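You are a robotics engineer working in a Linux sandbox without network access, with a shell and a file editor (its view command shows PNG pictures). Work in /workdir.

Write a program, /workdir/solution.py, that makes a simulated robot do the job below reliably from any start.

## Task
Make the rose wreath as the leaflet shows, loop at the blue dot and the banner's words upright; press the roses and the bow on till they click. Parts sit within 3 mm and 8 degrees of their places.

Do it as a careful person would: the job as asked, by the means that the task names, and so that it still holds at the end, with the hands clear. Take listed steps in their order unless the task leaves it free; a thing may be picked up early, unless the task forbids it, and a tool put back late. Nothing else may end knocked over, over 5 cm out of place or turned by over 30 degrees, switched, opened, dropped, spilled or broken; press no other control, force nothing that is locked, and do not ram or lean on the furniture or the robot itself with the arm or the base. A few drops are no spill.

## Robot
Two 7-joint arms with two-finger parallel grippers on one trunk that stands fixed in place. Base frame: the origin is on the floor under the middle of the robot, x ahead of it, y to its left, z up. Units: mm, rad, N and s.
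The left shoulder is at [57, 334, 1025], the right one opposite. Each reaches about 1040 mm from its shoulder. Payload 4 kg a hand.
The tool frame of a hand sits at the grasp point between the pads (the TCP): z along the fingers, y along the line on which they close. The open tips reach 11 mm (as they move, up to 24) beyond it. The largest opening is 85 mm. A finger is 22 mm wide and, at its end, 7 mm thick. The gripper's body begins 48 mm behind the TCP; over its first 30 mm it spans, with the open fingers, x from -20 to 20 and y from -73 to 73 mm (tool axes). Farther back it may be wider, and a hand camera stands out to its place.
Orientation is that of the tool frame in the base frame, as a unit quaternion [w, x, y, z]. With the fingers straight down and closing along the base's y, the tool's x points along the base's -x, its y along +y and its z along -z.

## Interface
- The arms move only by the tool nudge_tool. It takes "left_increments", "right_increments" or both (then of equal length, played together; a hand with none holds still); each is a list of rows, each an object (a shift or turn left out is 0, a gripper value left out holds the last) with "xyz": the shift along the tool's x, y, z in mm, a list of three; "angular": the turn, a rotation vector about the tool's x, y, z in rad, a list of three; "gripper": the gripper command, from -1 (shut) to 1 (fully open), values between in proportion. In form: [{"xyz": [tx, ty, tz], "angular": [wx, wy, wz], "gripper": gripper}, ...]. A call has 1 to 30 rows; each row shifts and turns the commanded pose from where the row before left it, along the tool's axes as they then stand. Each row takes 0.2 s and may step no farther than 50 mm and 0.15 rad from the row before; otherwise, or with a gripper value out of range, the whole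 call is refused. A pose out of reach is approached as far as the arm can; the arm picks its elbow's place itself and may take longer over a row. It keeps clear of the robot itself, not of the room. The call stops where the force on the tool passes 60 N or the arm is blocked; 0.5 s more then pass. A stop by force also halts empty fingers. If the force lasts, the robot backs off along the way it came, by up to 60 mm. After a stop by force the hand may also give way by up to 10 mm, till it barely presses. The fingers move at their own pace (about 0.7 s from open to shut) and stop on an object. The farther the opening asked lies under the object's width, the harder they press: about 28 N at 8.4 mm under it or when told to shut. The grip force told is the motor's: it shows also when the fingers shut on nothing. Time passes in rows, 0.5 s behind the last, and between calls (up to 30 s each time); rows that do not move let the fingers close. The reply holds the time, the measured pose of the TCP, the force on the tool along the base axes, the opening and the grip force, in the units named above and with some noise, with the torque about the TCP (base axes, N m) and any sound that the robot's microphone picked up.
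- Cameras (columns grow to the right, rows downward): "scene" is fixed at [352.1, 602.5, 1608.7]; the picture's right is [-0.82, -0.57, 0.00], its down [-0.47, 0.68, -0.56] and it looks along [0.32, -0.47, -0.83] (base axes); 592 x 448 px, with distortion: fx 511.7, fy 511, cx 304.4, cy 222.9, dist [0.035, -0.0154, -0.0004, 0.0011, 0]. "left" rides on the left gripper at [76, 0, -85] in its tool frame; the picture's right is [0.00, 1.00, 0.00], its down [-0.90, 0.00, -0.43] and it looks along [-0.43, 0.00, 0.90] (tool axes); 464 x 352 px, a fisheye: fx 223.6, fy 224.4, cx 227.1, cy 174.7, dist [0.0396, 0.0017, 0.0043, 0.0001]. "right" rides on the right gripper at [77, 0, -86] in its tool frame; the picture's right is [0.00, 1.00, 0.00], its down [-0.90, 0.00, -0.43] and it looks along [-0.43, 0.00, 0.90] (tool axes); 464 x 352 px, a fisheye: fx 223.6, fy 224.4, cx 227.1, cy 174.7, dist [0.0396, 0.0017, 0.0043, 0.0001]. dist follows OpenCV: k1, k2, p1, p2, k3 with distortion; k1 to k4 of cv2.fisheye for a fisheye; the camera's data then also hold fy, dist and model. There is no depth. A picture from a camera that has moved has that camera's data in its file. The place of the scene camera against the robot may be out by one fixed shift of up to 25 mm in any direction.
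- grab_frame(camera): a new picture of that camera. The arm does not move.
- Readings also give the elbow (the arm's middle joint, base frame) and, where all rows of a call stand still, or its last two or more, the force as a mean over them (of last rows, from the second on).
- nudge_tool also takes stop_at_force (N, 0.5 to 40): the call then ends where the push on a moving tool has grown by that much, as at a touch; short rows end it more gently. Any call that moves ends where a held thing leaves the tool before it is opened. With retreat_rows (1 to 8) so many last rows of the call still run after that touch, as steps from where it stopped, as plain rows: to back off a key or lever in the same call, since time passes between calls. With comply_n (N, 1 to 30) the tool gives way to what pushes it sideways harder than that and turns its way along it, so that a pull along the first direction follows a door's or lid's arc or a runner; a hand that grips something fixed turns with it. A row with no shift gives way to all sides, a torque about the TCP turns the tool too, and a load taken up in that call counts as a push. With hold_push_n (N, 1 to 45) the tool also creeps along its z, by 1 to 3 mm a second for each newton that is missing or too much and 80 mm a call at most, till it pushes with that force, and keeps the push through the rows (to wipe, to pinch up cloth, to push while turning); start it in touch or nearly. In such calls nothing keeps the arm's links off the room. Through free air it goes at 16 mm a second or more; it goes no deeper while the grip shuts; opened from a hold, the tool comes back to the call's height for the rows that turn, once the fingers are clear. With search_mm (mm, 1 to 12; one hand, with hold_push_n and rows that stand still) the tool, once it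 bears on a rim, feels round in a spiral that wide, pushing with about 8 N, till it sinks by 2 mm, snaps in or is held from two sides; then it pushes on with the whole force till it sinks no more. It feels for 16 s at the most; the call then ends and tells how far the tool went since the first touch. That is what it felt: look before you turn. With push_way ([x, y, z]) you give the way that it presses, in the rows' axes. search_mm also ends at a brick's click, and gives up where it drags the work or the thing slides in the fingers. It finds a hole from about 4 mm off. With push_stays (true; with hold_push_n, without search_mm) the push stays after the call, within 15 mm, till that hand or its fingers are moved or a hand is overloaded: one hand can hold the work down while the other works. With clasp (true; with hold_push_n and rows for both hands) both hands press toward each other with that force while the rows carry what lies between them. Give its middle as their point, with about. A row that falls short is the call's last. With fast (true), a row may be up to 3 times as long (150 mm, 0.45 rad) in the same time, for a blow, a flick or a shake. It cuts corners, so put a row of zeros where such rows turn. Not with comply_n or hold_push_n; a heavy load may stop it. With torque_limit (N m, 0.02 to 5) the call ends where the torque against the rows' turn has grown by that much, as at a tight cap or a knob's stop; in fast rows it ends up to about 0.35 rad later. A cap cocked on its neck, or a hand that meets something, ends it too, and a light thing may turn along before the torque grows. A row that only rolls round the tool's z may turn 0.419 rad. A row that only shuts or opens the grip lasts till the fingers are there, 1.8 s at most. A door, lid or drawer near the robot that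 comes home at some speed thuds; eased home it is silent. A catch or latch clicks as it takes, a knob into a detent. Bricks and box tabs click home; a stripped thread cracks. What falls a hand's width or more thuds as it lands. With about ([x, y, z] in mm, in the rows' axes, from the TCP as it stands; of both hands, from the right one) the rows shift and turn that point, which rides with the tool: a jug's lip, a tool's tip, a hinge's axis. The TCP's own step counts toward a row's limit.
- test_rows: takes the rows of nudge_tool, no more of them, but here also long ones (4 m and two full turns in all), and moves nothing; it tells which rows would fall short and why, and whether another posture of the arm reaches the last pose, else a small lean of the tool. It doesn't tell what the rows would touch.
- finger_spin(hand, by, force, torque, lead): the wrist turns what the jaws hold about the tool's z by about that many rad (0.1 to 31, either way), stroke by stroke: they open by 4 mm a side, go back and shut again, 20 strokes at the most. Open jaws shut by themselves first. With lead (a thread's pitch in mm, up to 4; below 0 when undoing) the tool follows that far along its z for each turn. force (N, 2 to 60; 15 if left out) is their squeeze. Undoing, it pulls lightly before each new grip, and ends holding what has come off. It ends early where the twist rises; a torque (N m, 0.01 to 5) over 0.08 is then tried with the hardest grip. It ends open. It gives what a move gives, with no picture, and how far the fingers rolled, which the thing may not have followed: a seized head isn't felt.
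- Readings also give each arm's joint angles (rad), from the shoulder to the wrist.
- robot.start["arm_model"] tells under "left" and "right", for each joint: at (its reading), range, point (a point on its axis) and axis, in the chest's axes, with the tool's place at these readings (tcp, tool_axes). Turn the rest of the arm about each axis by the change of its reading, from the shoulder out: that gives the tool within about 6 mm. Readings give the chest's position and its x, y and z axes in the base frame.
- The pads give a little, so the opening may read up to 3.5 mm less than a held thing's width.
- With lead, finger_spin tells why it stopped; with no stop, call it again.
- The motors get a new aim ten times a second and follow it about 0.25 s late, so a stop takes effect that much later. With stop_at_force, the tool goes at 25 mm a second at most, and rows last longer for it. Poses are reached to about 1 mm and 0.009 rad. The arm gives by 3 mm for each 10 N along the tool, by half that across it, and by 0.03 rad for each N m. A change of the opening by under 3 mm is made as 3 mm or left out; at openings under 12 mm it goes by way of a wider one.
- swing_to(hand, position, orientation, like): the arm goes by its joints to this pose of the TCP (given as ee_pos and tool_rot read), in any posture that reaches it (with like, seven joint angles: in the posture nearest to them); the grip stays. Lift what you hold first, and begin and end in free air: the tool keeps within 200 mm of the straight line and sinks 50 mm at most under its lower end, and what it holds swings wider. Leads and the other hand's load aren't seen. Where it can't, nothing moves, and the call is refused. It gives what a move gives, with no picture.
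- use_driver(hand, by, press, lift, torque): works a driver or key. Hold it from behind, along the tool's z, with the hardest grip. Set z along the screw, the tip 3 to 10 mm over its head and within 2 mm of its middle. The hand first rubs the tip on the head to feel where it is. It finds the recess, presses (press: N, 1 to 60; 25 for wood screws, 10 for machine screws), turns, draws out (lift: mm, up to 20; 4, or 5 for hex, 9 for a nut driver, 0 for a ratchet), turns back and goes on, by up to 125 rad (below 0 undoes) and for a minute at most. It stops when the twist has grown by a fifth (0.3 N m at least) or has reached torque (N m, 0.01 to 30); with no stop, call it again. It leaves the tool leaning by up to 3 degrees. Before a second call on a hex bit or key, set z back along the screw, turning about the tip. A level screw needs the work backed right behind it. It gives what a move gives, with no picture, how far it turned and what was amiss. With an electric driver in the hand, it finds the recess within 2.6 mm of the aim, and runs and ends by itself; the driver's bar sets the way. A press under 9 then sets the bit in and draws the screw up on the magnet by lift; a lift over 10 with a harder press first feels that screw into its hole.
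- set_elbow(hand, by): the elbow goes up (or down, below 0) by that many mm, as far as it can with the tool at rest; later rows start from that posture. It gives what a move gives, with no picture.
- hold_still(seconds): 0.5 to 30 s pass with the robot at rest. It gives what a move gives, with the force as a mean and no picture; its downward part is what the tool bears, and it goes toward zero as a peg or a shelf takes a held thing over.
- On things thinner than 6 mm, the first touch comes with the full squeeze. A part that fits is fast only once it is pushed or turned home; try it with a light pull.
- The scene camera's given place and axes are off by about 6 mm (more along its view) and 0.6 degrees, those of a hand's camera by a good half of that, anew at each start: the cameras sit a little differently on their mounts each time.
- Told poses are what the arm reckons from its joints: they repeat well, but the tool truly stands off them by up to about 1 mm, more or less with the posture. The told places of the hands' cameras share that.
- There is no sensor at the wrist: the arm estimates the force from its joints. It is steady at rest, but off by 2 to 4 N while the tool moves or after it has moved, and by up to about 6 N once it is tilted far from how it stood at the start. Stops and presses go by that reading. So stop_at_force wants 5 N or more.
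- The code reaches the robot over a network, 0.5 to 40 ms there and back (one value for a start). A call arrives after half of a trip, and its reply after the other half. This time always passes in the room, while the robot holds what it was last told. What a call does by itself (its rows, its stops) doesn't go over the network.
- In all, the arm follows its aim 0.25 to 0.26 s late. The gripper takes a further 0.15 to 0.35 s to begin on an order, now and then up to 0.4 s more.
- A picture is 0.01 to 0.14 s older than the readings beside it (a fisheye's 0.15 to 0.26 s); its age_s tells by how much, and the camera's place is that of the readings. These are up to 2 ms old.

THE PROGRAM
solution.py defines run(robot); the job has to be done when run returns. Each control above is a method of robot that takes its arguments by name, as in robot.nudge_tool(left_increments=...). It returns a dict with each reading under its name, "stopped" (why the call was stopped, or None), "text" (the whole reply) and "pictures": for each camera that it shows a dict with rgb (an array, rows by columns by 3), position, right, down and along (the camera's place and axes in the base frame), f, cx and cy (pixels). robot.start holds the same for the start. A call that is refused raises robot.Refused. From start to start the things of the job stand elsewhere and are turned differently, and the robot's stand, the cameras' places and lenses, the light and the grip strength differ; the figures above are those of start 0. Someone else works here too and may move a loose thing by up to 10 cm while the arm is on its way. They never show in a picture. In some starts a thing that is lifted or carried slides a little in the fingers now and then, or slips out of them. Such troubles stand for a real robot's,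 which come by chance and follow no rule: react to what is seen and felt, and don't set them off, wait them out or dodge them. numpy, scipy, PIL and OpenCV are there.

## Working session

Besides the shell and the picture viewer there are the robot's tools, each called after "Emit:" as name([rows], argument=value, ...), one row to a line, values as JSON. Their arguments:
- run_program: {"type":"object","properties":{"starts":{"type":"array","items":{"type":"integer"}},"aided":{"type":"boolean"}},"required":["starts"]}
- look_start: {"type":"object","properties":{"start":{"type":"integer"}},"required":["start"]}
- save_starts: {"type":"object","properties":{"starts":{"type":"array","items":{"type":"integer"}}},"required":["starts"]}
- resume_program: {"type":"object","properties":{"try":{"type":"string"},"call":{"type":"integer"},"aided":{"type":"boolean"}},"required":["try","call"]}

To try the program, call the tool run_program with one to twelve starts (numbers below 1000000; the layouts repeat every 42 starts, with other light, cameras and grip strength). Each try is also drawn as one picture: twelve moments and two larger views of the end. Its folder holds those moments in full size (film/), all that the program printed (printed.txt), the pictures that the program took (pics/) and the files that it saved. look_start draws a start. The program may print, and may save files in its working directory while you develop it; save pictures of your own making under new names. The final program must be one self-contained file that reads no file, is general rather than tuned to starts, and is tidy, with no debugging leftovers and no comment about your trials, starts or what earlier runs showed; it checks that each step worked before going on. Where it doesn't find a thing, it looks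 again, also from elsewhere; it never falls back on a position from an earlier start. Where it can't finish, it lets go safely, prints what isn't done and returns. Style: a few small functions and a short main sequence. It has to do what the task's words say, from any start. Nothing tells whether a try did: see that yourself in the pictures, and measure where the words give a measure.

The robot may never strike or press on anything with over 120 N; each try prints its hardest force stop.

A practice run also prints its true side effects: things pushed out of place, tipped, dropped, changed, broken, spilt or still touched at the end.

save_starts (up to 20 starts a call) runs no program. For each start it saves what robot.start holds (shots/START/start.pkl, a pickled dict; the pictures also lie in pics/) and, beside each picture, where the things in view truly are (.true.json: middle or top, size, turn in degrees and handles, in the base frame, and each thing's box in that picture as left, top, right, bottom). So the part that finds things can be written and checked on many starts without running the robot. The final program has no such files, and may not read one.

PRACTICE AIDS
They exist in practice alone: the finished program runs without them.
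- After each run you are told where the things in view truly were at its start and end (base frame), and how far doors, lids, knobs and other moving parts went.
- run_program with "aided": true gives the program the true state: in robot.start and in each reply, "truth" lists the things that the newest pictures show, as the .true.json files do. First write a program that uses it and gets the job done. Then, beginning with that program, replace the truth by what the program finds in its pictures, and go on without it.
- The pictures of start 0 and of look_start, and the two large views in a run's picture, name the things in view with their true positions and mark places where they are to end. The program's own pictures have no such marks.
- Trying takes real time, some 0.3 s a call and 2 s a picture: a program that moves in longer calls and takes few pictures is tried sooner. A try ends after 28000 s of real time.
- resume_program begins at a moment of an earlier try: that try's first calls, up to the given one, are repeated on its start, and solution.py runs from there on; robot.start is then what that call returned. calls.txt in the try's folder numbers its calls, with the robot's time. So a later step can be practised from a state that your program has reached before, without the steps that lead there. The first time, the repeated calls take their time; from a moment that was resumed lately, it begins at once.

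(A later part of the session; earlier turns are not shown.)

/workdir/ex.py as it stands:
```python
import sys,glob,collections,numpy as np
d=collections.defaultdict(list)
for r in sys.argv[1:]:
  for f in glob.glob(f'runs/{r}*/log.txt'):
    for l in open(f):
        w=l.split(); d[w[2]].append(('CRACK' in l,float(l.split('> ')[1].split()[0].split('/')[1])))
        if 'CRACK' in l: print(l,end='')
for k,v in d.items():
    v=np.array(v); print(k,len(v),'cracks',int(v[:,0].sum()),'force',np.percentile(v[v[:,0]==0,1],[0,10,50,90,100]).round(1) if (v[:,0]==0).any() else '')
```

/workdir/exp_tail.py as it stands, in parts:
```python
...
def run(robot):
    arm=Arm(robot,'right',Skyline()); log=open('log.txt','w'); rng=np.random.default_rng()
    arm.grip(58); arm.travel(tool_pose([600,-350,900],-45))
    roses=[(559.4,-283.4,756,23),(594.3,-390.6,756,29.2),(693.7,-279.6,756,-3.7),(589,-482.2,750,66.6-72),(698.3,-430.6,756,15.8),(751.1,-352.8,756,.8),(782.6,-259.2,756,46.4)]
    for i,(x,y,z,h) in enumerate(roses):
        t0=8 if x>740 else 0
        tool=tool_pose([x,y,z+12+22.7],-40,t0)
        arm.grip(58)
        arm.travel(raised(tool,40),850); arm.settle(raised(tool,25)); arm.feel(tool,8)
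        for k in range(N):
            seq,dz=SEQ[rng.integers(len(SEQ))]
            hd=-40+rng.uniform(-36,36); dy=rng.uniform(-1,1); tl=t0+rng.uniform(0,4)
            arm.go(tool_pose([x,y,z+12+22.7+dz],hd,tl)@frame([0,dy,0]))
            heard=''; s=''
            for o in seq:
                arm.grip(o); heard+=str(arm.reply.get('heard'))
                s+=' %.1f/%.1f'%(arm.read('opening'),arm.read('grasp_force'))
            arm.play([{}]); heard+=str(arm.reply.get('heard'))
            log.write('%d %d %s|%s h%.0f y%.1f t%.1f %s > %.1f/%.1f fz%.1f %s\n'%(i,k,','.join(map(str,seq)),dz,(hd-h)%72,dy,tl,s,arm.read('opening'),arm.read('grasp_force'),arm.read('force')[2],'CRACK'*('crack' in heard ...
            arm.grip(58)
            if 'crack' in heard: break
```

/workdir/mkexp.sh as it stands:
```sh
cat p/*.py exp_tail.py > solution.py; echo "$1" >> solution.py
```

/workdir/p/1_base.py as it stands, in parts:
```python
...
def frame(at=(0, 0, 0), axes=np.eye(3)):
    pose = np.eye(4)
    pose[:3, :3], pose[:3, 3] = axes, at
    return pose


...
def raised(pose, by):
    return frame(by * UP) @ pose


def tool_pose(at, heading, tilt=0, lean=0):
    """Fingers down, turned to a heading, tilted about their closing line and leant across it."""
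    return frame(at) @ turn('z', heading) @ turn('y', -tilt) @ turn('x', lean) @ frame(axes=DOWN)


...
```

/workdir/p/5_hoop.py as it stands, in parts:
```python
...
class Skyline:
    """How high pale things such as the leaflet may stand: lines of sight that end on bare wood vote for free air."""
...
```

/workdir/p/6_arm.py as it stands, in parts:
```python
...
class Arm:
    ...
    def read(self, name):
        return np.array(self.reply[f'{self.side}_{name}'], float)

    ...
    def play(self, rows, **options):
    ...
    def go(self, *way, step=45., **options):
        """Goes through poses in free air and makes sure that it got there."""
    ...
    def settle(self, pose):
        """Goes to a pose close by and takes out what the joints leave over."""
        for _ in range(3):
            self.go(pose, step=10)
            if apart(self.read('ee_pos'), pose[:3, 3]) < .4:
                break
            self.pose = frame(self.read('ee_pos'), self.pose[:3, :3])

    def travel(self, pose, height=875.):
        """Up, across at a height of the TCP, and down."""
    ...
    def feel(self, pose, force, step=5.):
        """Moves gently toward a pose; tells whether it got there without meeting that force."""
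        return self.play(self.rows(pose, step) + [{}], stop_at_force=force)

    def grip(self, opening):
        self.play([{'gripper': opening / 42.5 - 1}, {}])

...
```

```bash
cd /workdir; cat runs/038*/log.txt
```

```text
85>40 1.10:40.5/0.0 1.40:40.5/0.1 1.70:40.5/0.0 1.30:40.0/0.1 1.30:39.6/0.2 1.40:40.5/0.1 end 40.5/0.0
70>40 1.30:40.5/0.1 1.30:40.5/0.1 1.20:40.5/0.1 1.30:40.5/0.0 1.30:40.5/0.0 1.10:40.5/0.1 end 40.5/0.1
58>40 1.40:40.5/0.1 1.30:40.5/0.1 1.30:40.5/0.1 1.10:40.5/0.0 1.20:40.5/0.1 1.10:40.5/0.0 end 40.5/0.1
48>40 1.10:40.5/0.0 1.20:40.5/0.1 0.90:40.5/0.1 1.10:40.5/0.0 1.10:40.5/0.0 1.20:40.5/0.1 end 40.5/0.2
44.5>41.3 1.20:41.2/0.1 1.20:41.2/0.0 1.20:41.2/0.0 1.20:41.2/0.0 1.20:41.2/0.0 1.20:41.2/0.1 end 41.2/0.1
time: 535.8
left_ee_pos: [420.4, 449.4, 1001.9]
left_tool_rot: [0.001, -0.381, 0.925, 0.003]
left_force: [0.1, -0.5, 0.1]
left_torque: [0.08, 0.14, 0.1]
left_opening: 29.7
left_grasp_force: 0.2
left_joint angles: [-0.908, 0.304, -0.764, 1.74, 0.232, 1.189, 2.438]
left_elbow: [128.9, 429.9, 1427.9]
right_ee_pos: [600.0, -349.4, 900.5]
right_tool_rot: [-0.001, 0.383, 0.924, -0.002]
right_force: [-0.3, -0.5, -1.4]
right_torque: [-0.02, -0.13, -0.06]
right_opening: 41.2
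right_grasp_force: 0.1
right_joint angles: [-0.297, 0.726, -0.473, 1.363, 0.344, 1.136, 2.135]
right_elbow: [322.8, -417.1, 1341.1]
right joints allow a turn about the tool's z of: [6.109, -1.396]
chest position: [0.0, 0.1, 1024.7]
chest axes: [[1.0, 0.0, 0.0], [0.0, 1.0, 0.0], [0.0, 0.0, 1.0]]
1.40 40.5; 1.50 40.5; 1.40 40.5; 1.50 40.5; 1.00 41.2; 1.40 41.2; 1.50 41.2; 1.40 41.2; 
```

```bash
cd /workdir; python - <<'E'
s=open('exp_tail.py').read()
s=s.replace("""                arm.grip(o); heard+=str(arm.reply.get('heard'))
                s+=' %.1f/%.1f'%(arm.read('opening'),arm.read('grasp_force'))
""","""                t=arm.reply['time']
                if isinstance(o,list): arm.play([{'gripper':v/42.5-1} for v in o]+[{}])
                else: arm.grip(o)
                heard+=str(arm.reply.get('heard'))
                s+=' %.1f/%.1f(%.1f)'%(arm.read('opening'),arm.read('grasp_force'),arm.reply['time']-t)
                if 'crack' in heard: s+=repr(arm.reply['stopped'])[:24]; break
""").replace("','.join(map(str,seq))","str(seq).replace(' ','')")
open('exp_tail.py','w').write(s)
E
sh mkexp.sh "N=25; SEQ=[((46,42.8,39.5),0),((40,),0),((42.5,),0),((46,42.8),0),(([55,52,49,46,43,40],),0)]"
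```

```text
(no output)
```

Emit:
resume_program(try="035_start57", call=312)

```text
start 57: the program ran to its end; ended at 1169 s after 536 calls; force stops 0; side effects: wreath rose broken; wreath rose broken; wreath rose broken; wreath rose broken; wreath rose broken; picture: runs/039_start57/film.png
truly, at the start (base frame, mm): wreath hoop middle [732.0, -32.0, 765.0], turned -89.0 degrees; greeting banner middle [785.0, 255.0, 769.0], turned -90.0 degrees; hanging loop middle [691.0, 166.0, 769.0], turned 180.0 degrees; leaf pair middle [575.0, 347.0, 768.0], turned -90.0 degrees; leaf pair middle [575.0, 255.0, 768.0], turned -90.0 degrees; leaf pair middle [575.0, 163.0, 768.0], turned -90.0 degrees; leaf pair middle [633.0, 347.0, 768.0], turned -90.0 degrees; leaf pair middle [633.0, 255.0, 768.0], turned -90.0 degrees; leaf pair middle [633.0, 163.0, 768.0], turned -90.0 degrees; leaf pair middle [691.0, 347.0, 768.0], turned -90.0 degrees; leaf pair middle [691.0, 255.0, 768.0], turned -90.0 degrees; wreath rose middle [751.0, -353.0, 774.0], turned 178.0 degrees; wreath rose middle [559.0, -283.0, 774.0], turned 129.0 degrees; wreath rose middle [850.0, -372.0, 774.0], turned -123.0 degrees; wreath rose middle [589.0, -483.0, 768.0], turned -114.0 degrees; wreath rose middle [698.0, -430.0, 774.0], turned -94.0 degrees
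truly, at the end (base frame, mm): wreath hoop middle [619.0, -29.0, 765.0], turned -89.0 degrees; greeting banner middle [636.0, -29.0, 761.0], turned -89.0 degrees; hanging loop middle [731.0, -28.0, 765.0], turned -89.0 degrees; leaf pair middle [531.0, 2.0, 767.0], turned -179.0 degrees; leaf pair middle [572.0, 51.0, 767.0], turned -39.0 degrees; leaf pair middle [635.0, 62.0, 767.0], turned -79.0 degrees; leaf pair middle [690.0, 31.0, 767.0], turned -120.0 degrees; leaf pair middle [532.0, -62.0, 767.0], turned -139.0 degrees; leaf pair middle [574.0, -111.0, 767.0], turned -99.0 degrees; wreath rose middle [753.0, -353.0, 774.0], turned 179.0 degrees; wreath rose middle [540.0, -257.0, 765.0], turned 169.0 degrees; wreath rose middle [850.0, -373.0, 774.0], turned -123.0 degrees; wreath rose middle [589.0, -482.0, 768.0], turned -116.0 degrees; wreath rose middle [698.0, -431.0, 774.0], turned -93.0 degrees; wreath rose middle [783.0, -261.0, 774.0], turned 82.0 degrees; wreath rose middle [694.0, -279.0, 774.0], turned 173.0 degrees
```

```bash
cd /workdir; python ex.py 039; cat runs/039*/log.txt | sort -k3,3 | cut -c1-130 | head -90
```

```text
2 20 (40,)|0 h53 y0.3 t1.9  39.1/34.7(1.3) > 42.8/0.0 fz-2.4 CRACK
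3 11 (40,)|0 h37 y0.9 t3.6  42.3/0.0(2.4)'stopped in row 2 (right > 39.1/0.0 fz-1.1 CRACK
4 11 (40,)|0 h8 y0.2 t2.3  39.1/32.7(1.3) > 42.8/0.1 fz-0.8 CRACK
5 5 (40,)|0 h55 y0.4 t11.6  39.6/0.0(2.2)'stopped in row 2 (right > 39.6/0.0 fz-0.4 CRACK
6 8 (40,)|0 h45 y0.3 t10.5  38.4/31.0(1.4)None > 42.3/0.0 fz-0.7 CRACK
(46,42.8)|0 29 cracks 0 force [0.  0.  0.3 0.8 1.2]
(46,42.8,39.5)|0 17 cracks 0 force [ 0.   5.1 10.4 13.8 14. ]
(42.5,)|0 22 cracks 0 force [0.  0.  0.2 1.7 2.5]
([55,52,49,46,43,40],)|0 25 cracks 0 force [ 0.   0.   6.2 10.  10.6]
(40,)|0 17 cracks 5 force [ 0.   0.5  7.6  9.9 10.8]
0 15 (40,)|0 h69 y-1.0 t3.5  40.5/0.0(1.6) > 40.5/0.0 fz-2.4 
0 22 (40,)|0 h4 y1.0 t2.9  40.0/0.1(1.3) > 40.0/0.1 fz-1.7 
1 15 (40,)|0 h31 y0.4 t2.9  42.1/4.5(1.3) > 42.1/4.4 fz-1.1 
2 0 (40,)|0 h7 y-0.3 t3.5  42.8/7.4(1.5) > 42.8/7.3 fz0.0 
2 12 (40,)|0 h40 y-0.7 t1.6  42.8/10.6(1.3) > 42.8/10.8 fz-1.8 
2 13 (40,)|0 h64 y0.5 t3.3  42.3/9.7(1.5) > 42.3/9.9 fz-1.5 
2 20 (40,)|0 h53 y0.3 t1.9  39.1/34.7(1.3) > 42.8/0.0 fz-2.4 CRACK
2 9 (40,)|0 h45 y-0.6 t0.5  42.8/8.3(1.4) > 42.8/8.2 fz-0.8 
3 11 (40,)|0 h37 y0.9 t3.6  42.3/0.0(2.4)'stopped in row 2 (right > 39.1/0.0 fz-1.1 CRACK
3 4 (40,)|0 h64 y0.3 t1.1  42.1/5.8(2.3) > 42.1/5.5 fz-2.3 
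4 11 (40,)|0 h8 y0.2 t2.3  39.1/32.7(1.3) > 42.8/0.1 fz-0.8 CRACK
5 1 (40,)|0 h36 y-0.9 t11.3  42.8/10.9(1.7) > 42.8/9.9 fz0.9 
5 5 (40,)|0 h55 y0.4 t11.6  39.6/0.0(2.2)'stopped in row 2 (right > 39.6/0.0 fz-0.4 CRACK
6 1 (40,)|0 h29 y0.6 t8.3  42.8/6.9(1.5) > 42.8/7.8 fz-2.4 
6 2 (40,)|0 h4 y-0.1 t11.3  42.1/5.7(1.3) > 42.1/6.0 fz-1.5 
6 6 (40,)|0 h60 y0.6 t11.9  42.8/9.9(1.6) > 42.8/9.7 fz-1.6 
6 8 (40,)|0 h45 y0.3 t10.5  38.4/31.0(1.4)None > 42.3/0.0 fz-0.7 CRACK
0 11 (42.5,)|0 h26 y-0.7 t3.7  42.3/0.1(1.3) > 42.3/0.1 fz-1.0 
0 19 (42.5,)|0 h52 y-1.0 t2.1  42.8/0.1(1.3) > 42.8/0.0 fz-1.0 
0 23 (42.5,)|0 h15 y-0.6 t1.2  42.8/0.0(1.3) > 42.8/0.1 fz-1.5 
0 5 (42.5,)|0 h34 y0.2 t2.9  43.2/2.2(1.7) > 43.2/1.8 fz-0.1 
0 9 (42.5,)|0 h18 y-0.4 t0.7  42.3/0.3(1.3) > 42.3/0.6 fz-0.3 
1 12 (42.5,)|0 h10 y0.3 t0.3  43.2/0.4(1.3) > 43.2/0.3 fz-0.6 
1 13 (42.5,)|0 h52 y1.0 t2.2  42.8/0.1(5.7) > 42.8/0.1 fz-1.4 
1 16 (42.5,)|0 h43 y0.1 t2.4  42.8/0.0(1.3) > 42.8/0.1 fz-1.0 
1 24 (42.5,)|0 h62 y-0.8 t0.6  43.2/0.3(1.5) > 43.2/0.9 fz-1.7 
1 4 (42.5,)|0 h4 y-0.3 t3.4  43.2/0.0(1.8) > 43.2/0.0 fz-0.9 
2 1 (42.5,)|0 h63 y-1.0 t3.2  42.8/0.3(1.3) > 42.8/0.6 fz-1.9 
2 10 (42.5,)|0 h7 y-0.1 t1.1  43.2/0.8(1.3) > 43.2/0.8 fz-1.9 
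2 17 (42.5,)|0 h54 y0.4 t2.8  42.3/0.1(1.3) > 42.3/0.7 fz-1.7 
2 2 (42.5,)|0 h16 y1.0 t1.9  43.2/0.8(1.3) > 43.2/0.9 fz-1.9 
2 5 (42.5,)|0 h55 y-0.5 t1.8  42.3/0.1(1.5) > 42.3/0.1 fz-1.6 
2 7 (42.5,)|0 h26 y-0.7 t0.5  42.3/0.1(1.6) > 42.3/0.1 fz-1.3 
2 8 (42.5,)|0 h13 y0.5 t3.5  43.2/1.7(1.3) > 43.2/1.9 fz-2.2 
3 0 (42.5,)|0 h43 y-0.4 t0.2  42.8/0.1(1.3) > 42.8/0.0 fz-0.9 
3 6 (42.5,)|0 h72 y0.0 t3.0  42.8/1.2(1.3) > 42.8/1.2 fz-1.2 
4 4 (42.5,)|0 h46 y-0.8 t3.7  43.2/0.0(1.5) > 43.2/0.0 fz-0.7 
4 8 (42.5,)|0 h8 y0.6 t0.1  42.8/0.4(1.5) > 42.8/0.1 fz-1.5 
6 3 (42.5,)|0 h18 y-0.8 t9.6  43.2/2.6(1.3) > 43.2/2.5 fz-1.1 
0 0 (46,42.8)|0 h28 y0.7 t1.2  46.5/0.0(1.1) 43.7/0.3(0.9) > 43.7/0.7 fz-1.1 
0 1 (46,42.8)|0 h36 y-0.0 t0.3  46.5/0.1(1.3) 43.2/0.1(0.9) > 43.2/0.0 fz-0.5 
0 10 (46,42.8)|0 h52 y0.3 t3.4  46.5/0.9(1.4) 42.3/0.0(0.9) > 42.3/0.1 fz-1.0 
0 17 (46,42.8)|0 h59 y-0.4 t0.2  46.5/0.0(1.4) 43.2/0.1(1.4) > 43.2/0.0 fz-2.3 
0 2 (46,42.8)|0 h56 y0.7 t1.6  46.5/0.2(1.3) 43.2/0.1(1.0) > 43.2/0.2 fz-0.9 
0 20 (46,42.8)|0 h24 y-0.3 t1.9  46.0/0.0(1.3) 42.8/0.1(0.9) > 42.8/0.0 fz-1.3 
0 21 (46,42.8)|0 h61 y-0.3 t0.8  46.0/0.1(1.3) 42.8/0.1(1.4) > 42.8/0.0 fz-2.5 
0 3 (46,42.8)|0 h59 y-0.5 t1.9  46.5/0.0(1.4) 43.2/0.0(0.9) > 43.2/0.0 fz-0.6 
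0 6 (46,42.8)|0 h48 y0.1 t3.7  45.5/0.0(1.3) 43.2/0.8(1.4) > 43.2/1.2 fz-0.8 
0 8 (46,42.8)|0 h30 y0.2 t2.3  46.5/0.1(1.7) 43.7/0.3(1.0) > 43.7/0.6 fz-1.5 
1 0 (46,42.8)|0 h43 y0.5 t2.9  45.5/0.2(1.3) 42.8/0.1(1.5) > 42.8/0.1 fz-2.1 
1 14 (46,42.8)|0 h38 y0.7 t0.8  46.0/0.2(1.3) 42.8/0.0(1.4) > 42.8/0.0 fz-1.0 
1 17 (46,42.8)|0 h63 y-0.6 t0.4  46.0/0.0(1.3) 43.2/0.4(1.5) > 43.2/0.4 fz-2.1 
1 18 (46,42.8)|0 h9 y-0.3 t2.9  46.0/0.0(1.3) 43.2/0.1(1.0) > 43.2/0.1 fz-0.7 
1 20 (46,42.8)|0 h56 y-0.6 t0.1  46.0/0.0(1.3) 43.2/0.4(0.9) > 43.2/0.3 fz0.1 
1 21 (46,42.8)|0 h69 y-0.2 t2.4  46.5/0.0(1.1) 43.2/0.1(1.4) > 43.2/0.0 fz0.2 
1 8 (46,42.8)|0 h24 y0.6 t0.2  45.5/0.0(1.4) 42.8/0.2(1.4) > 42.8/0.3 fz-0.7 
2 14 (46,42.8)|0 h7 y0.8 t2.5  46.0/0.1(1.3) 43.7/0.1(0.9) > 43.7/0.2 fz-1.2 
2 15 (46,42.8)|0 h34 y0.2 t2.0  46.5/0.1(1.1) 43.2/0.0(1.4) > 43.2/0.2 fz-1.3 
2 16 (46,42.8)|0 h14 y0.3 t1.7  46.5/0.0(1.3) 43.7/0.8(1.4) > 43.7/0.5 fz-1.0 
2 3 (46,42.8)|0 h71 y0.3 t0.7  46.0/0.1(1.3) 43.7/1.1(1.4) > 43.7/0.9 fz-1.7 
3 3 (46,42.8)|0 h26 y-1.0 t3.4  46.5/0.0(1.4) 43.7/0.3(0.9) > 43.7/0.4 fz-0.7 
3 5 (46,42.8)|0 h48 y-0.1 t0.3  46.0/0.0(1.3) 43.7/0.6(1.4) > 43.7/0.8 fz-0.8 
3 7 (46,42.8)|0 h36 y0.7 t3.5  46.5/0.1(1.3) 42.3/0.1(0.9) > 42.3/0.1 fz-2.4 
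3 8 (46,42.8)|0 h10 y-1.0 t3.2  46.5/0.1(1.3) 42.8/0.6(1.4) > 42.8/0.3 fz-1.9 
4 2 (46,42.8)|0 h44 y-0.1 t3.5  45.5/0.0(1.2) 42.8/0.4(0.9) > 42.8/1.0 fz-1.2 
4 5 (46,42.8)|0 h34 y-0.5 t1.6  46.0/0.0(1.2) 43.2/0.3(1.4) > 43.2/0.7 fz0.2 
4 9 (46,42.8)|0 h36 y-0.5 t0.2  46.5/0.1(1.3) 42.8/0.6(1.5) > 42.8/0.6 fz-1.5 
5 3 (46,42.8)|0 h1 y0.5 t10.7  46.5/0.0(1.1) 42.8/0.2(1.4) > 42.8/0.7 fz-0.9 
0 12 (46,42.8,39.5)|0 h56 y0.1 t1.7  46.5/0.0(1.4) 42.3/0.0(1.4) 39.6/0.0(1.4) > 39.6/0.1 fz-0.4 
0 14 (46,42.8,39.5)|0 h58 y-0.4 t3.0  46.5/0.1(1.5) 43.2/0.2(1.4) 39.1/0.1(1.5) > 39.1/0.0 fz-1.9 
0 4 (46,42.8,39.5)|0 h52 y-1.0 t3.5  46.5/0.2(1.3) 43.2/0.1(1.4) 42.3/7.4(1.4) > 42.3/8.4 fz-0.3 
1 1 (46,42.8,39.5)|0 h20 y0.9 t3.0  45.5/0.0(1.4) 43.2/0.9(0.9) 42.3/14.3(1.3) > 42.3/13.9 fz-1.3 
1 11 (46,42.8,39.5)|0 h48 y0.7 t3.7  46.0/0.1(1.4) 42.8/0.0(0.9) 42.1/10.0(1.4) > 42.1/9.9 fz-0.5 
1 3 (46,42.8,39.5)|0 h22 y-0.8 t0.5  46.0/0.1(1.3) 43.2/0.8(0.9) 42.3/12.6(1.3) > 42.3/12.5 fz-0.7 
1 6 (46,42.8,39.5)|0 h51 y0.4 t0.7  46.0/0.0(1.4) 43.2/0.4(0.9) 42.3/12.2(1.3) > 42.3/12.7 fz-0.4 
1 7 (46,42.8,39.5)|0 h68 y-0.3 t2.4  46.0/0.0(1.3) 42.8/0.1(1.4) 41.6/17.0(1.0) > 42.1/9.4 fz-0.8 
2 11 (46,42.8,39.5)|0 h71 y0.0 t1.6  46.0/0.0(1.3) 43.7/0.8(1.5) 42.8/13.7(1.3) > 42.8/13.8 fz-1.3 
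2 6 (46,42.8,39.5)|0 h65 y0.9 t0.1  46.5/0.1(1.5) 43.2/0.5(1.4) 42.3/10.5(1.9) > 42.3/10.4 fz-0.7 
3 2 (46,42.8,39.5)|0 h29 y0.6 t1.2  46.5/0.2(1.3) 43.7/0.3(1.0) 42.8/10.4(1.6) > 42.8/10.8 fz-0.9 
4 1 (46,42.8,39.5)|0 h41 y-0.7 t1.9  46.0/0.1(1.3) 43.2/0.6(1.4) 42.1/9.3(1.5) > 42.1/9.4 fz-0.4 
4 3 (46,42.8,39.5)|0 h60 y-0.9 t2.1  45.5/0.0(1.3) 43.2/0.3(1.4) 42.3/10.0(1.9) > 42.3/10.3 fz-1.4 
4 6 (46,42.8,39.5)|0 h2 y-0.9 t1.9  46.0/0.0(1.3) 43.2/0.3(1.4) 42.3/10.6(1.4) > 42.3/10.5 fz1.1 
5 0 (46,42.8,39.5)|0 h35 y0.4 t10.1  46.5/0.0(1.2) 43.2/0.9(1.4) 42.8/10.5(1.8) > 42.8/9.9 fz-0.4 
6 0 (46,42.8,39.5)|0 h52 y0.0 t11.3  45.5/0.0(1.1) 43.2/0.8(1.4) 42.3/14.2(1.3) > 42.3/14.0 fz0.0 
6 5 (46,42.8,39.5)|0 h24 y0.2 t11.3  46.5/0.2(1.3) 43.7/0.3(1.4) 42.8/11.0(1.9) > 42.8/10.7 fz0.8 
0 13 ([55,52,49,46,43,40],)|0 h40 y-0.8 t1.2  40.5/0.2(2.1) > 40.5/0.0 fz-1.1 
0 16 ([55,52,49,46,43,40],)|0 h67 y0.5 t0.2  40.5/0.1(2.1) > 40.5/0.0 fz-2.4 
0 18 ([55,52,49,46,43,40],)|0 h15 y0.1 t2.4  40.0/0.0(1.9) > 40.0/0.0 fz-2.1 
0 24 ([55,52,49,46,43,40],)|0 h60 y0.4 t3.8  39.6/0.0(1.9) > 39.6/0.0 fz-2.2 
0 7 ([55,52,49,46,43,40],)|0 h40 y-0.2 t1.0  42.3/6.4(2.1) > 42.3/6.7 fz-0.5 
```

```bash
cd /workdir; sh mkexp.sh "N=30; SEQ=[(([55.5,52.3,49.1,45.9,42.7,39.5],),0)]"
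```

```text
(no output)
```

Emit:
resume_program(try="035_start57", call=312)

```text
start 57: the program ran to its end; ended at 1505 s after 699 calls; force stops 0; side effects: wreath rose broken; wreath rose broken; wreath rose broken; picture: runs/040_start57/film.png
truly, at the start (base frame, mm): wreath hoop middle [732.0, -32.0, 765.0], turned -89.0 degrees; greeting banner middle [785.0, 255.0, 769.0], turned -90.0 degrees; hanging loop middle [691.0, 166.0, 769.0], turned 180.0 degrees; leaf pair middle [575.0, 347.0, 768.0], turned -90.0 degrees; leaf pair middle [575.0, 255.0, 768.0], turned -90.0 degrees; leaf pair middle [575.0, 163.0, 768.0], turned -90.0 degrees; leaf pair middle [633.0, 347.0, 768.0], turned -90.0 degrees; leaf pair middle [633.0, 255.0, 768.0], turned -90.0 degrees; leaf pair middle [633.0, 163.0, 768.0], turned -90.0 degrees; leaf pair middle [691.0, 347.0, 768.0], turned -90.0 degrees; leaf pair middle [691.0, 255.0, 768.0], turned -90.0 degrees; wreath rose middle [751.0, -353.0, 774.0], turned 178.0 degrees; wreath rose middle [559.0, -283.0, 774.0], turned 129.0 degrees; wreath rose middle [850.0, -372.0, 774.0], turned -123.0 degrees; wreath rose middle [589.0, -483.0, 768.0], turned -114.0 degrees; wreath rose middle [698.0, -430.0, 774.0], turned -94.0 degrees
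truly, at the end (base frame, mm): wreath hoop middle [619.0, -29.0, 765.0], turned -89.0 degrees; greeting banner middle [636.0, -29.0, 761.0], turned -89.0 degrees; hanging loop middle [731.0, -28.0, 765.0], turned -89.0 degrees; leaf pair middle [531.0, 2.0, 767.0], turned -179.0 degrees; leaf pair middle [692.0, -88.0, 767.0], turned -19.0 degrees; leaf pair middle [572.0, 51.0, 767.0], turned -39.0 degrees; leaf pair middle [635.0, 62.0, 767.0], turned -79.0 degrees; leaf pair middle [690.0, 31.0, 767.0], turned -120.0 degrees; leaf pair middle [532.0, -62.0, 767.0], turned -139.0 degrees; leaf pair middle [574.0, -111.0, 767.0], turned -99.0 degrees; wreath rose middle [751.0, -354.0, 774.0], turned 179.0 degrees; wreath rose middle [560.0, -283.0, 774.0], turned 126.0 degrees; wreath rose middle [850.0, -372.0, 774.0], turned -123.0 degrees; wreath rose middle [589.0, -483.0, 768.0], turned -109.0 degrees; wreath rose middle [698.0, -431.0, 774.0], turned -93.0 degrees; wreath rose middle [783.0, -259.0, 774.0], turned 77.0 degrees
```

```bash
cd /workdir; python ex.py 040; cat runs/040*/log.txt | awk '{printf "%s:%s ",$1,$7}' | fold -w 200
```

```text
1 15 ([55.5,52.3,49.1,45.9,42.7,39.5],)|0 h43 y0.8 t1.0  39.1/0.0(3.3)None > 40.0/0.1 fz-0.5 CRACK
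4 2 ([55.5,52.3,49.1,45.9,42.7,39.5],)|0 h40 y0.4 t0.9  40.7/1.3(3.3)'stopped in row 7 (right > 40.0/0.0 fz-1.6 CRACK
6 25 ([55.5,52.3,49.1,45.9,42.7,39.5],)|0 h69 y0.8 t10.0  39.1/0.1(2.9)None > 39.1/0.0 fz-2.2 CRACK
([55.5,52.3,49.1,45.9,42.7,39.5],)|0 165 cracks 3 force [ 5.2  7.   9.9 13.8 14.5]
0:42.1/8.3(2.1) 0:42.3/14.1(2.7) 0:42.3/10.2(2.9) 0:42.8/13.4(2.1) 0:42.3/13.0(2.3) 0:42.8/13.5(2.3) 0:42.8/11.1(2.6) 0:42.3/10.4(2.8) 0:42.1/9.2(2.1) 0:42.8/14.5(2.3) 0:41.6/8.8(2.1) 0:42.3/13.8(2.3)
 0:42.1/8.8(2.1) 0:42.8/13.5(2.3) 0:42.1/9.3(2.3) 0:42.1/9.1(2.3) 0:42.8/10.5(2.8) 0:42.3/7.8(2.1) 0:42.1/9.1(2.1) 0:42.1/6.5(2.3) 0:41.6/8.9(2.1) 0:42.1/10.7(2.3) 0:42.1/5.9(2.6) 0:41.6/9.2(1.9) 0:41
.6/6.4(2.1) 0:41.6/9.2(2.1) 0:42.8/10.7(2.8) 0:41.6/7.0(2.1) 0:42.1/9.9(2.3) 0:42.3/13.5(2.3) 1:42.8/13.5(2.4) 1:42.1/8.7(2.1) 1:41.6/6.6(2.1) 1:42.1/9.1(2.9) 1:42.3/8.9(1.9) 1:42.3/13.3(2.1) 1:41.6/9
.2(2.1) 1:42.3/13.8(1.9) 1:42.3/9.7(2.3) 1:42.3/13.5(2.1) 1:42.1/8.5(2.3) 1:41.6/6.2(2.0) 1:42.1/9.1(3.1) 1:42.3/9.0(2.9) 1:42.1/10.0(2.7) 1:39.1/0.0(3.3)None 2:42.8/13.7(1.9) 2:42.1/8.6(2.1) 2:42.3/1
3.7(2.1) 2:41.6/8.2(2.3) 2:42.8/10.6(2.7) 2:42.3/12.9(2.1) 2:42.3/9.9(2.8) 2:42.3/13.3(2.1) 2:42.8/13.7(2.3) 2:42.1/9.0(2.3) 2:41.6/9.4(2.1) 2:42.3/13.9(2.3) 2:42.8/13.0(2.3) 2:42.8/9.8(2.8) 2:42.3/12
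.8(2.3) 2:42.3/10.0(2.9) 2:42.8/11.3(2.9) 2:42.3/9.9(2.9) 2:41.6/8.8(1.9) 2:42.1/6.5(2.3) 2:42.3/13.8(2.5) 2:42.3/12.6(2.4) 2:42.1/6.2(2.1) 2:41.6/9.4(2.1) 2:42.3/13.0(3.0) 2:42.3/9.8(2.4) 2:42.3/13.1
(2.3) 2:42.3/9.5(2.8) 2:42.1/10.2(2.6) 2:42.8/13.2(2.3) 3:42.8/12.5(2.1) 3:42.8/10.7(2.6) 3:42.1/6.6(1.9) 3:42.3/10.0(2.7) 3:42.3/13.5(2.3) 3:42.1/9.2(2.1) 3:41.6/6.0(2.1) 3:42.8/13.4(2.3) 3:41.6/9.5(
1.9) 3:42.8/10.4(2.8) 3:41.6/7.4(2.1) 3:41.6/6.1(2.3) 3:42.3/10.2(2.8) 3:42.8/10.7(2.8) 3:41.6/9.1(1.9) 3:42.8/11.3(2.8) 3:41.6/7.0(2.1) 3:42.3/10.5(2.8) 3:42.8/13.7(2.3) 3:42.3/13.0(2.3) 3:42.3/9.1(2
.1) 3:41.6/9.2(2.1) 3:42.8/14.4(2.1) 3:41.6/9.0(2.1) 3:42.3/13.5(2.3) 3:42.3/10.0(2.8) 3:41.6/9.1(2.1) 3:42.1/10.3(2.3) 3:42.3/10.1(2.6) 3:42.3/12.5(2.3) 4:42.3/13.2(2.3) 4:41.6/9.1(2.1) 4:40.7/1.3(3.
3)'stopped 5:42.3/10.0(2.8) 5:42.3/9.9(3.0) 5:42.3/13.0(2.3) 5:42.1/8.6(1.9) 5:42.1/6.4(2.8) 5:42.3/9.8(2.7) 5:42.3/10.1(2.9) 5:41.6/9.6(2.1) 5:42.1/6.0(2.1) 5:41.6/8.5(2.1) 5:42.3/10.5(2.9) 5:42.1/10
.3(2.2) 5:42.8/14.0(2.3) 5:42.3/13.2(2.2) 5:42.3/13.6(2.3) 5:41.6/9.4(2.2) 5:42.1/5.9(2.0) 5:42.1/9.9(2.2) 5:42.8/14.1(2.4) 5:42.3/8.7(2.1) 5:42.3/12.4(2.3) 5:42.3/10.2(2.4) 5:42.8/13.5(2.3) 5:41.6/9.
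1(2.1) 5:42.8/14.0(2.4) 5:41.6/9.2(2.2) 5:42.1/10.0(2.4) 5:42.8/13.8(2.4) 5:41.6/9.0(2.5) 5:42.1/6.3(2.4) 6:41.6/8.9(2.0) 6:42.8/13.8(2.0) 6:42.3/10.8(2.9) 6:42.3/13.9(2.4) 6:42.3/9.8(2.9) 6:42.3/14.0
(2.3) 6:42.1/9.3(2.0) 6:42.3/14.1(2.3) 6:42.1/9.6(1.9) 6:42.3/10.3(2.8) 6:42.1/9.0(2.1) 6:41.6/9.1(2.3) 6:42.3/10.0(2.8) 6:42.3/13.9(2.1) 6:41.6/8.6(1.9) 6:42.1/8.9(2.1) 6:42.3/9.4(2.1) 6:42.3/9.7(2.5
) 6:42.3/14.0(2.1) 6:42.3/13.9(2.3) 6:42.3/12.5(2.1) 6:42.1/9.9(2.4) 6:42.1/9.9(2.8) 6:41.6/5.3(2.2) 6:42.3/10.0(2.9) 6:39.1/0.1(2.9)None 
```

```bash
cd /workdir; grep -B4 -A2 crack runs/030_start57/log.txt | cut -c1-130; for r in 031 032 033 034; do echo $r; cut -c1-420 runs/${r}_*/log.txt | head -12; done; grep -l crack runs/0[012]*/log.txt runs/0[012]*/printed.txt
```

```text
c321 pinch 45.90 46.00 0.20
c322 pinch 42.80 43.20 0.00
c324    view 90 right [749.8 -352.3 789.5] [-44.5 -7.1 -7.0]
c324 gripped 41.60 8.80
c325    event stopped in row 5 (right hand): the held thing left the tool; the commanded pose is now the measured one crack 
c325 !! Peg 1: the right arm was stopped: stopped in row 5 (right hand): the held thing left the tool; the commanded pose is now t
c329    view 91 right [641.2 -47.2 958.9] [-44.6 0.1 0.3]
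--
c435 plan pink rose <559.3 -283.0 756.0|23.2 0.0 0.0> 0.03 True 0.00 [-36.8 0.0 0.0]
c440 pinch 49 49.20 0.00
c441 pinch 45.90 46.50 0.10
c442 pinch 42.80 43.20 0.10
c443    event None crack 
c443 pinch 39.70 39.10 0.10
c444 pinch 36.60 38.00 5.40
031
0 39.5 43.2/0.1 41.6/6.7 6.8
1 39.7 42.8/0.1 41.6/5.0 5.3
2 41.1 43.9/0.0 42.1/2.4 2.5
3 38.9 42.3/0.0 41.2/9.9 10.7
4 39.5 43.2/0.1 42.3/7.8 7.3
5 39.7 43.2/0.0 42.1/8.9 9.4
6 41.1 43.9/0.1 42.3/3.2 3.1
7 38.9 42.8/1.9 42.1/12.8 12.7
8 39.5 43.2/1.2 42.8/10.4 10.4
9 39.7 43.2/0.0 42.3/9.7 9.7
10 41.1 44.4/0.0 42.1/25.4 0.1crack
032
39.88 36.78 40.00 0.10 37.30 0.10 0.90 37.30 0.00
39.50 34.02 39.10 0.00 34.00 0.10 1.10 34.00 0.00
39.50 32.31 39.10 0.10 32.00 0.00 1.10 32.00 0.00
39.50 32.12 39.10 0.00 32.00 0.30 1.40 32.00 0.20
48.10 38.10 48.10 0.20 38.00 0.10 1.30 38.00 0.10
54.85 38.85 55.20 0.10 39.10 0.10 1.30 39.10 0.10
39.65 36.55 40.00 0.10 36.10 0.00 1.40 36.10 0.10
40.77 37.47 41.20 0.10 37.30 0.10 0.90 37.30 0.00
40.08 36.08 40.00 0.00 36.10 0.00 1.10 36.10 0.10
45.01 39.01 45.30 0.10 39.10 0.10 1.30 39.10 0.10
48.12 38.12 48.10 0.00 38.00 0.10 1.20 38.00 0.10
48.02 32.02 48.10 0.00 32.00 0.00 1.50 32.00 0.00
033
43.00 39.75 43.20 0.10 41.20 16.30 0.90 39.60 0.10 42.30 1.00
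40.52 37.22 40.50 0.20 38.40 9.90 0.90 36.30 0.10 38.30 0.00
42.14 38.14 42.10 0.00 38.00 0.10 1.00 38.00 0.10 38.30 0.00
44.23 38.23 43.90 0.00 38.00 0.00 1.30 38.00 0.00 38.30 0.00
45.05 35.05 45.30 0.10 36.10 2.70 1.30 36.10 2.80 38.30 0.00
50.65 34.65 50.80 0.00 36.10 3.70 1.40 36.10 4.50 38.30 0.00
39.00 35.87 39.60 0.20 36.30 2.30 1.00 36.30 2.00 38.30 0.00
39.00 35.38 38.90 0.00 36.10 2.70 1.50 36.10 3.80 38.30 0.00
40.13 36.13 40.70 0.00 36.80 0.00 1.40 36.80 0.00 38.30 0.00
40.56 34.56 40.70 0.20 36.10 3.50 1.10 36.10 3.80 38.30 0.00
45.04 35.04 45.50 0.10 36.30 1.80 1.30 36.30 2.10 38.30 0.00
54.29 38.29 54.70 0.10 38.00 0.00 1.30 38.00 0.10 38.30 0.00
034
(39.7,) 41.2/4.1(2.2)3.9 41.2/4.2(1.3)4.7 41.2/4.5(1.4)3.9 41.2/4.5(1.3)4.6 41.2/4.5(1.3)4.5 41.2/4.3(1.4)4.4 41.2/4.5(1.3)5.3 41.2/5.0(1.3)5.0 41.2/4.0(1.3)4.2 41.2/4.6(1.4)4.7 41.2/4.5(1.3)4.2 41.2/4.4(1.5)4.4 41.2/4.6(1.3)4.0 41.2/4.5(1.4)4.9 41.2/4.4(1.5)4.5 41.2/4.5(1.3)4.3 41.2/4.4(1.4)4.7 41.2/4.5(1.6)4.0 41.2/4.1(1.3)4.7 41.2/4.7(1.3)4.6 41.2/3.6(1.8)4.5 41.2/3.9(1.5)4.5 41.2/4.6(1.3)4.8 41.2/4.1(1.3)4.4 41.2
(46, 42.8, 39.5) 42.3/10.3(1.8)10.2 42.3/10.9(1.9)11.0 42.3/10.3(1.9)10.5 42.3/12.3(1.3)11.8 42.3/10.2(2.0)9.4 42.3/10.3(1.4)10.6 42.3/10.8(0.9)11.6 42.3/10.1(1.9)10.2 42.3/9.5(1.4)9.7 42.3/11.9(1.4)11.9 42.3/9.9(1.9)9.8 42.1/12.0(1.5)11.5 42.3/9.3(1.8)9.6 42.1/10.0(1.9)9.6 42.1/10.1(1.0)10.8 42.1/9.6(2.0)9.8 42.1/10.3(1.4)10.6 42.1/10.3(2.0)9.6 42.1/9.7(1.4)10.1 42.1/9.8(1.7)9.9 42.1/10.7(1.4)10.8 42.1/6.9(1.9)7.9 4
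(47, 39.7) 42.8/9.0(1.4)8.3 42.8/8.9(1.4)9.4 42.8/8.5(1.4)9.0 42.8/8.7(1.4)8.5 42.8/8.6(1.3)8.7 42.8/8.6(1.4)8.2 42.8/8.4(1.2)9.1 42.8/8.6(1.4)8.8 42.8/8.6(1.3)9.3 42.8/9.2(1.4)8.4 42.8/8.4(1.2)8.2 42.8/8.9(1.4)8.6 42.8/8.8(1.4)8.8 42.8/8.9(1.4)9.0 42.8/8.7(1.3)8.9 42.8/8.9(1.2)9.3 42.8/9.4(1.3)8.5 42.8/9.1(1.5)9.3 42.8/9.4(1.3)8.5 42.8/8.6(1.3)8.8 42.8/8.4(1.3)8.8 42.8/8.8(1.3)8.9 42.8/9.2(1.3)8.6 42.8/8.7(1.3)8.9 4
(45.9, 42.8, 39.7) 42.1/8.8(1.4)9.8 47.1/1.4(2.2)0.0CRACK
runs/029_start57/log.txt
runs/008_start32/printed.txt
runs/009_start32/printed.txt
```

```bash
cd /workdir; cat > exp_tail.py <<'E'

def note(*a): pass
def run(robot):
    arm=Arm(robot,'right',Skyline()); log=open('log.txt','w'); rng=np.random.default_rng()
    arm.grip(58); arm.travel(tool_pose([600,-350,900],-45))
    roses=[(559.4,-283.4,756,23),(594.3,-390.6,756,29.2),(693.7,-279.6,756,-3.7),(589,-482.2,750,66.6-72),(698.3,-430.6,756,15.8),(751.1,-352.8,756,.8),(782.6,-259.2,756,46.4)]
    for i,(x,y,z,h) in enumerate(roses):
        t0=8 if x>740 else 0
        tool=tool_pose([x,y,z+12+22.7],-40,t0)
        arm.grip(58)
        arm.travel(raised(tool,40),850); arm.settle(raised(tool,25)); arm.feel(tool,8)
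        for k in range(N):
            hd=-40+rng.uniform(-36,36); dy=rng.uniform(-1,1); tl=t0+rng.uniform(0,4)
            arm.go(tool_pose([x,y,z+12+22.7],hd,tl)@frame([0,dy,0]))
            S={'s':'','heard':''}
            def g(*o,show=True):
                t=arm.reply['time']; arm.play([{'gripper':v/42.5-1} for v in o]+[{}]); S['heard']+=str(arm.reply.get('heard'))
                if show: S['s']+=' %.1f:%.1f/%.1f(%.1f)'%(o[-1],arm.read('opening'),arm.read('grasp_force'),arm.reply['time']-t)+'CRACK'*('crack' in str(arm.reply.get('heard')))
                return float(arm.read('grasp_force'))
            name=trial(g,rng)
            f=arm.read('opening'),arm.read('grasp_force'); g(58,show=False)
            log.write('%d %d %s h%.0f y%.1f t%.1f %s > %.1f/%.1f %s\n'%(i,k,name,(hd-h)%72,dy,tl,S['s'],*f,'CRACK'*('crack' in S['heard']))); log.flush()
            if 'crack' in S['heard']: break
E
sh mkexp.sh "N=25
def trial(g,rng):
    a=42.8
    f=g(a)
    while f<1 and a>39.5:
        g(a+4,show=False); a-=.7 if f<.5 else .4; f=g(a)
    g(a-3.05)
    return 'contact'
"
```

```text
(no output)
```

Emit:
resume_program(try="035_start57", call=312)

```text
start 57: the program ran to its end; ended at 2187 s after 1299 calls; force stops 0; side effects: wreath rose broken; wreath rose broken; wreath rose broken; picture: runs/041_start57/film.png
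truly, at the start (base frame, mm): wreath hoop middle [732.0, -32.0, 765.0], turned -89.0 degrees; greeting banner middle [785.0, 255.0, 769.0], turned -90.0 degrees; hanging loop middle [691.0, 166.0, 769.0], turned 180.0 degrees; leaf pair middle [575.0, 347.0, 768.0], turned -90.0 degrees; leaf pair middle [575.0, 255.0, 768.0], turned -90.0 degrees; leaf pair middle [575.0, 163.0, 768.0], turned -90.0 degrees; leaf pair middle [633.0, 347.0, 768.0], turned -90.0 degrees; leaf pair middle [633.0, 255.0, 768.0], turned -90.0 degrees; leaf pair middle [633.0, 163.0, 768.0], turned -90.0 degrees; leaf pair middle [691.0, 347.0, 768.0], turned -90.0 degrees; leaf pair middle [691.0, 255.0, 768.0], turned -90.0 degrees; wreath rose middle [751.0, -353.0, 774.0], turned 178.0 degrees; wreath rose middle [559.0, -283.0, 774.0], turned 129.0 degrees; wreath rose middle [850.0, -372.0, 774.0], turned -123.0 degrees; wreath rose middle [589.0, -483.0, 768.0], turned -114.0 degrees; wreath rose middle [698.0, -430.0, 774.0], turned -94.0 degrees
truly, at the end (base frame, mm): wreath hoop middle [619.0, -29.0, 765.0], turned -89.0 degrees; greeting banner middle [636.0, -29.0, 761.0], turned -89.0 degrees; hanging loop middle [731.0, -28.0, 765.0], turned -89.0 degrees; leaf pair middle [531.0, 2.0, 767.0], turned -179.0 degrees; leaf pair middle [692.0, -88.0, 767.0], turned -19.0 degrees; leaf pair middle [572.0, 51.0, 767.0], turned -39.0 degrees; leaf pair middle [635.0, 62.0, 767.0], turned -79.0 degrees; leaf pair middle [690.0, 31.0, 767.0], turned -120.0 degrees; leaf pair middle [532.0, -62.0, 767.0], turned -139.0 degrees; leaf pair middle [574.0, -111.0, 767.0], turned -99.0 degrees; wreath rose middle [751.0, -354.0, 774.0], turned -174.0 degrees; wreath rose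 middle [540.0, -256.0, 765.0], turned 147.0 degrees; wreath rose middle [850.0, -372.0, 774.0], turned -123.0 degrees; wreath rose middle [588.0, -482.0, 768.0], turned -118.0 degrees; wreath rose middle [698.0, -431.0, 774.0], turned -83.0 degrees; wreath rose middle [783.0, -259.0, 774.0], turned 70.0 degrees
```

```bash
cd /workdir; python ex.py 041; cat runs/041*/log.txt | cut -d' ' -f1,8- | sed 's/>.*//' | awk 'NR%4==0'
```

```text
2 19 contact h31 y-0.9 t2.3  42.8:42.8/0.1(1.3) 42.1:42.3/0.2(1.3) 41.4:42.1/0.2(1.3) 40.7:41.2/0.1(1.9)CRACK 40.0:40.5/0.0(1.2) 39.3:39.6/0.3(1.3) 36.2:38.9/10.0(1.8) > 38.9/10.0 CRACK
5 12 contact h5 y0.7 t10.2  42.8:43.2/0.1(1.5) 42.1:42.3/0.9(1.4) 41.7:42.3/0.1(1.3) 41.0:43.9/0.0(2.0)CRACK 40.3:40.0/0.0(1.3) 39.6:40.0/0.1(1.3) 38.9:39.1/0.2(1.1) 35.8:38.4/10.6(1.9) > 38.4/10.6 CRACK
6 12 contact h63 y0.7 t8.7  42.8:43.2/0.2(1.5) 42.1:42.1/0.1(1.4) 41.4:41.6/0.9(1.1) 41.0:41.6/0.3(1.2) 40.3:40.7/0.2(1.9)CRACK 39.6:40.0/0.2(1.3) 38.9:38.9/0.1(1.1) 35.8:37.5/4.6(1.5) > 37.5/4.6 CRACK
contact 146 cracks 3 force [ 0.   0.1 13.7 15.1 15.7]
0 42.8:42.8/0.1(1.3) 42.1:41.6/0.0(1.3) 41.4:41.6/0.0(1.5) 40.7:40.7/0.1(1.3) 40.0:39.6/0.1(1.3) 39.3:39.6/0.1(1.1) 36.2:36.8/0.0(1.4) 
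0 42.8:42.8/0.1(1.3) 42.1:41.6/0.0(1.3) 41.4:41.6/0.0(1.1) 40.7:40.7/0.1(1.3) 40.0:39.6/0.0(1.1) 39.3:39.6/0.0(1.1) 36.2:36.8/0.0(1.0) 
0 42.8:42.8/0.0(1.3) 42.1:41.6/0.1(1.1) 41.4:41.6/0.1(1.3) 40.7:40.7/0.1(1.3) 40.0:39.6/0.0(1.1) 39.3:39.6/0.0(1.3) 36.2:36.8/0.1(1.4) 
0 42.8:42.8/0.2(1.3) 42.1:41.6/0.1(1.3) 41.4:41.6/0.1(1.1) 40.7:40.7/0.1(1.3) 40.0:39.6/0.1(1.1) 39.3:39.6/0.1(1.3) 36.2:36.8/0.2(1.0) 
0 42.8:42.8/0.0(1.3) 42.1:41.6/0.0(1.1) 41.4:41.6/0.0(1.3) 40.7:40.7/0.0(1.3) 40.0:39.6/0.1(1.3) 39.3:39.6/0.1(1.4) 36.2:36.8/0.1(1.4) 
0 42.8:42.8/0.1(1.3) 42.1:42.8/0.1(1.1) 41.4:41.6/0.1(1.1) 40.7:40.7/0.1(1.3) 40.0:39.6/0.1(1.1) 39.3:39.6/0.2(1.1) 36.2:36.8/0.1(1.0) 
1 42.8:43.7/0.4(1.5) 42.1:43.2/2.4(1.1) 39.0:42.3/14.9(1.3) 
1 42.8:42.8/0.0(1.3) 42.1:42.3/1.3(1.2) 39.0:41.6/10.4(1.1) 
1 42.8:42.8/0.1(1.1) 42.1:41.6/0.1(1.3) 41.4:41.6/0.0(1.3) 40.7:41.6/1.8(1.1) 37.6:40.7/14.9(1.4) 
1 42.8:43.7/0.0(1.5) 42.1:42.8/0.1(1.4) 41.4:42.8/1.9(1.1) 38.3:41.6/10.7(1.9) 
1 42.8:43.2/0.0(1.3) 42.1:42.1/0.1(1.4) 41.4:41.2/0.1(1.3) 40.7:41.2/0.0(1.4) 40.0:40.7/1.1(1.3) 36.9:40.0/14.1(1.3) 
1 42.8:43.2/0.0(1.3) 42.1:42.3/0.3(1.2) 41.4:42.1/1.6(1.3) 38.3:41.6/10.9(1.8) 
2 42.8:42.8/0.6(1.5) 42.4:42.8/0.6(1.2) 42.0:42.8/2.3(1.3) 39.0:42.1/10.1(1.8) 
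2 42.8:43.2/0.0(1.3) 42.1:42.3/0.1(1.1) 41.4:42.1/2.0(1.1) 38.3:41.2/15.4(1.4) 
2 42.8:43.2/0.1(1.3) 42.1:42.3/1.1(1.2) 39.0:41.6/9.7(1.8) 
2 42.8:42.8/0.1(1.1) 42.1:42.8/1.4(1.3) 39.0:42.1/9.8(1.9) 
2 42.8:43.2/0.1(1.3) 42.1:42.8/1.4(1.4) 39.0:42.1/14.0(1.3) 
3 42.8:43.7/0.9(1.3) 42.4:43.2/2.1(1.3) 39.4:42.3/15.4(1.4) 
3 42.8:43.2/1.0(1.3) 39.8:42.3/10.7(1.3) 
3 42.8:43.2/0.0(1.4) 42.1:42.8/1.2(1.3) 39.0:42.1/10.4(1.8) 
3 42.8:43.7/0.1(1.4) 42.1:42.8/1.1(1.3) 39.0:42.1/13.3(1.3) 
3 42.8:42.8/0.0(1.4) 42.1:42.8/1.5(1.1) 39.0:42.1/10.6(1.9) 
3 42.8:43.2/0.2(1.3) 42.1:42.8/2.4(1.3) 39.0:42.1/14.4(1.3) 
4 42.8:43.7/0.7(1.4) 42.4:43.2/1.9(1.3) 39.4:42.3/15.1(1.3) 
4 42.8:42.8/0.0(1.3) 42.1:42.1/0.6(1.6) 41.7:42.1/0.5(1.3) 41.3:42.1/1.8(1.2) 38.2:41.2/13.7(1.8) 
4 42.8:43.7/0.8(1.4) 42.4:43.2/1.8(1.4) 39.4:42.3/13.7(1.3) 
4 42.8:42.8/0.0(1.4) 42.1:42.3/1.0(1.3) 39.0:41.6/10.6(1.3) 
4 42.8:43.2/0.7(1.5) 42.4:42.8/0.9(1.2) 42.0:42.8/0.3(1.3) 41.3:42.3/2.2(1.4) 38.2:42.1/14.0(1.6) 
4 42.8:42.8/0.1(1.4) 42.1:42.3/0.6(1.1) 41.7:42.3/0.1(1.4) 41.0:42.1/1.9(1.1) 37.9:41.2/14.9(1.3) 
4 42.8:42.8/0.4(1.3) 42.1:42.8/2.1(1.1) 39.0:42.1/10.4(1.8) 
5 42.8:43.7/0.7(1.3) 42.4:43.2/2.1(1.3) 39.4:42.3/15.4(1.4) 
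5 42.8:43.2/0.1(1.4) 42.1:42.3/0.5(1.3) 41.7:42.3/0.1(1.4) 41.0:42.1/2.2(1.3) 37.9:41.2/14.2(1.9) 
5 42.8:43.2/0.1(1.3) 42.1:42.3/0.7(1.3) 41.7:42.3/0.0(1.6) 41.0:42.1/2.0(1.3) 37.9:41.2/14.5(1.6) 
6 42.8:42.8/0.6(1.4) 42.4:42.8/0.4(1.3) 41.7:42.3/1.4(1.3) 38.6:41.6/14.3(1.1) 
6 42.8:43.2/0.2(1.3) 42.1:43.2/2.3(1.4) 39.0:42.3/14.7(1.3) 
6 42.8:43.2/1.8(1.3) 39.8:42.8/11.1(1.4) 
```

```bash
cd /workdir; sed -i 's/arm.go(tool_pose(\[x,y,z+12+22.7\],hd,tl)/arm.go(tool_pose([x,y,z+12+22.7+DZ],hd,tl)/; s/roses=\[(559.4,-283.4,756,23),/roses=[/' exp_tail.py; sh mkexp.sh "N=15; DZ=-8
def trial(g,rng):
    g(40)
    return 'deep'
"
```

```text
(no output)
```

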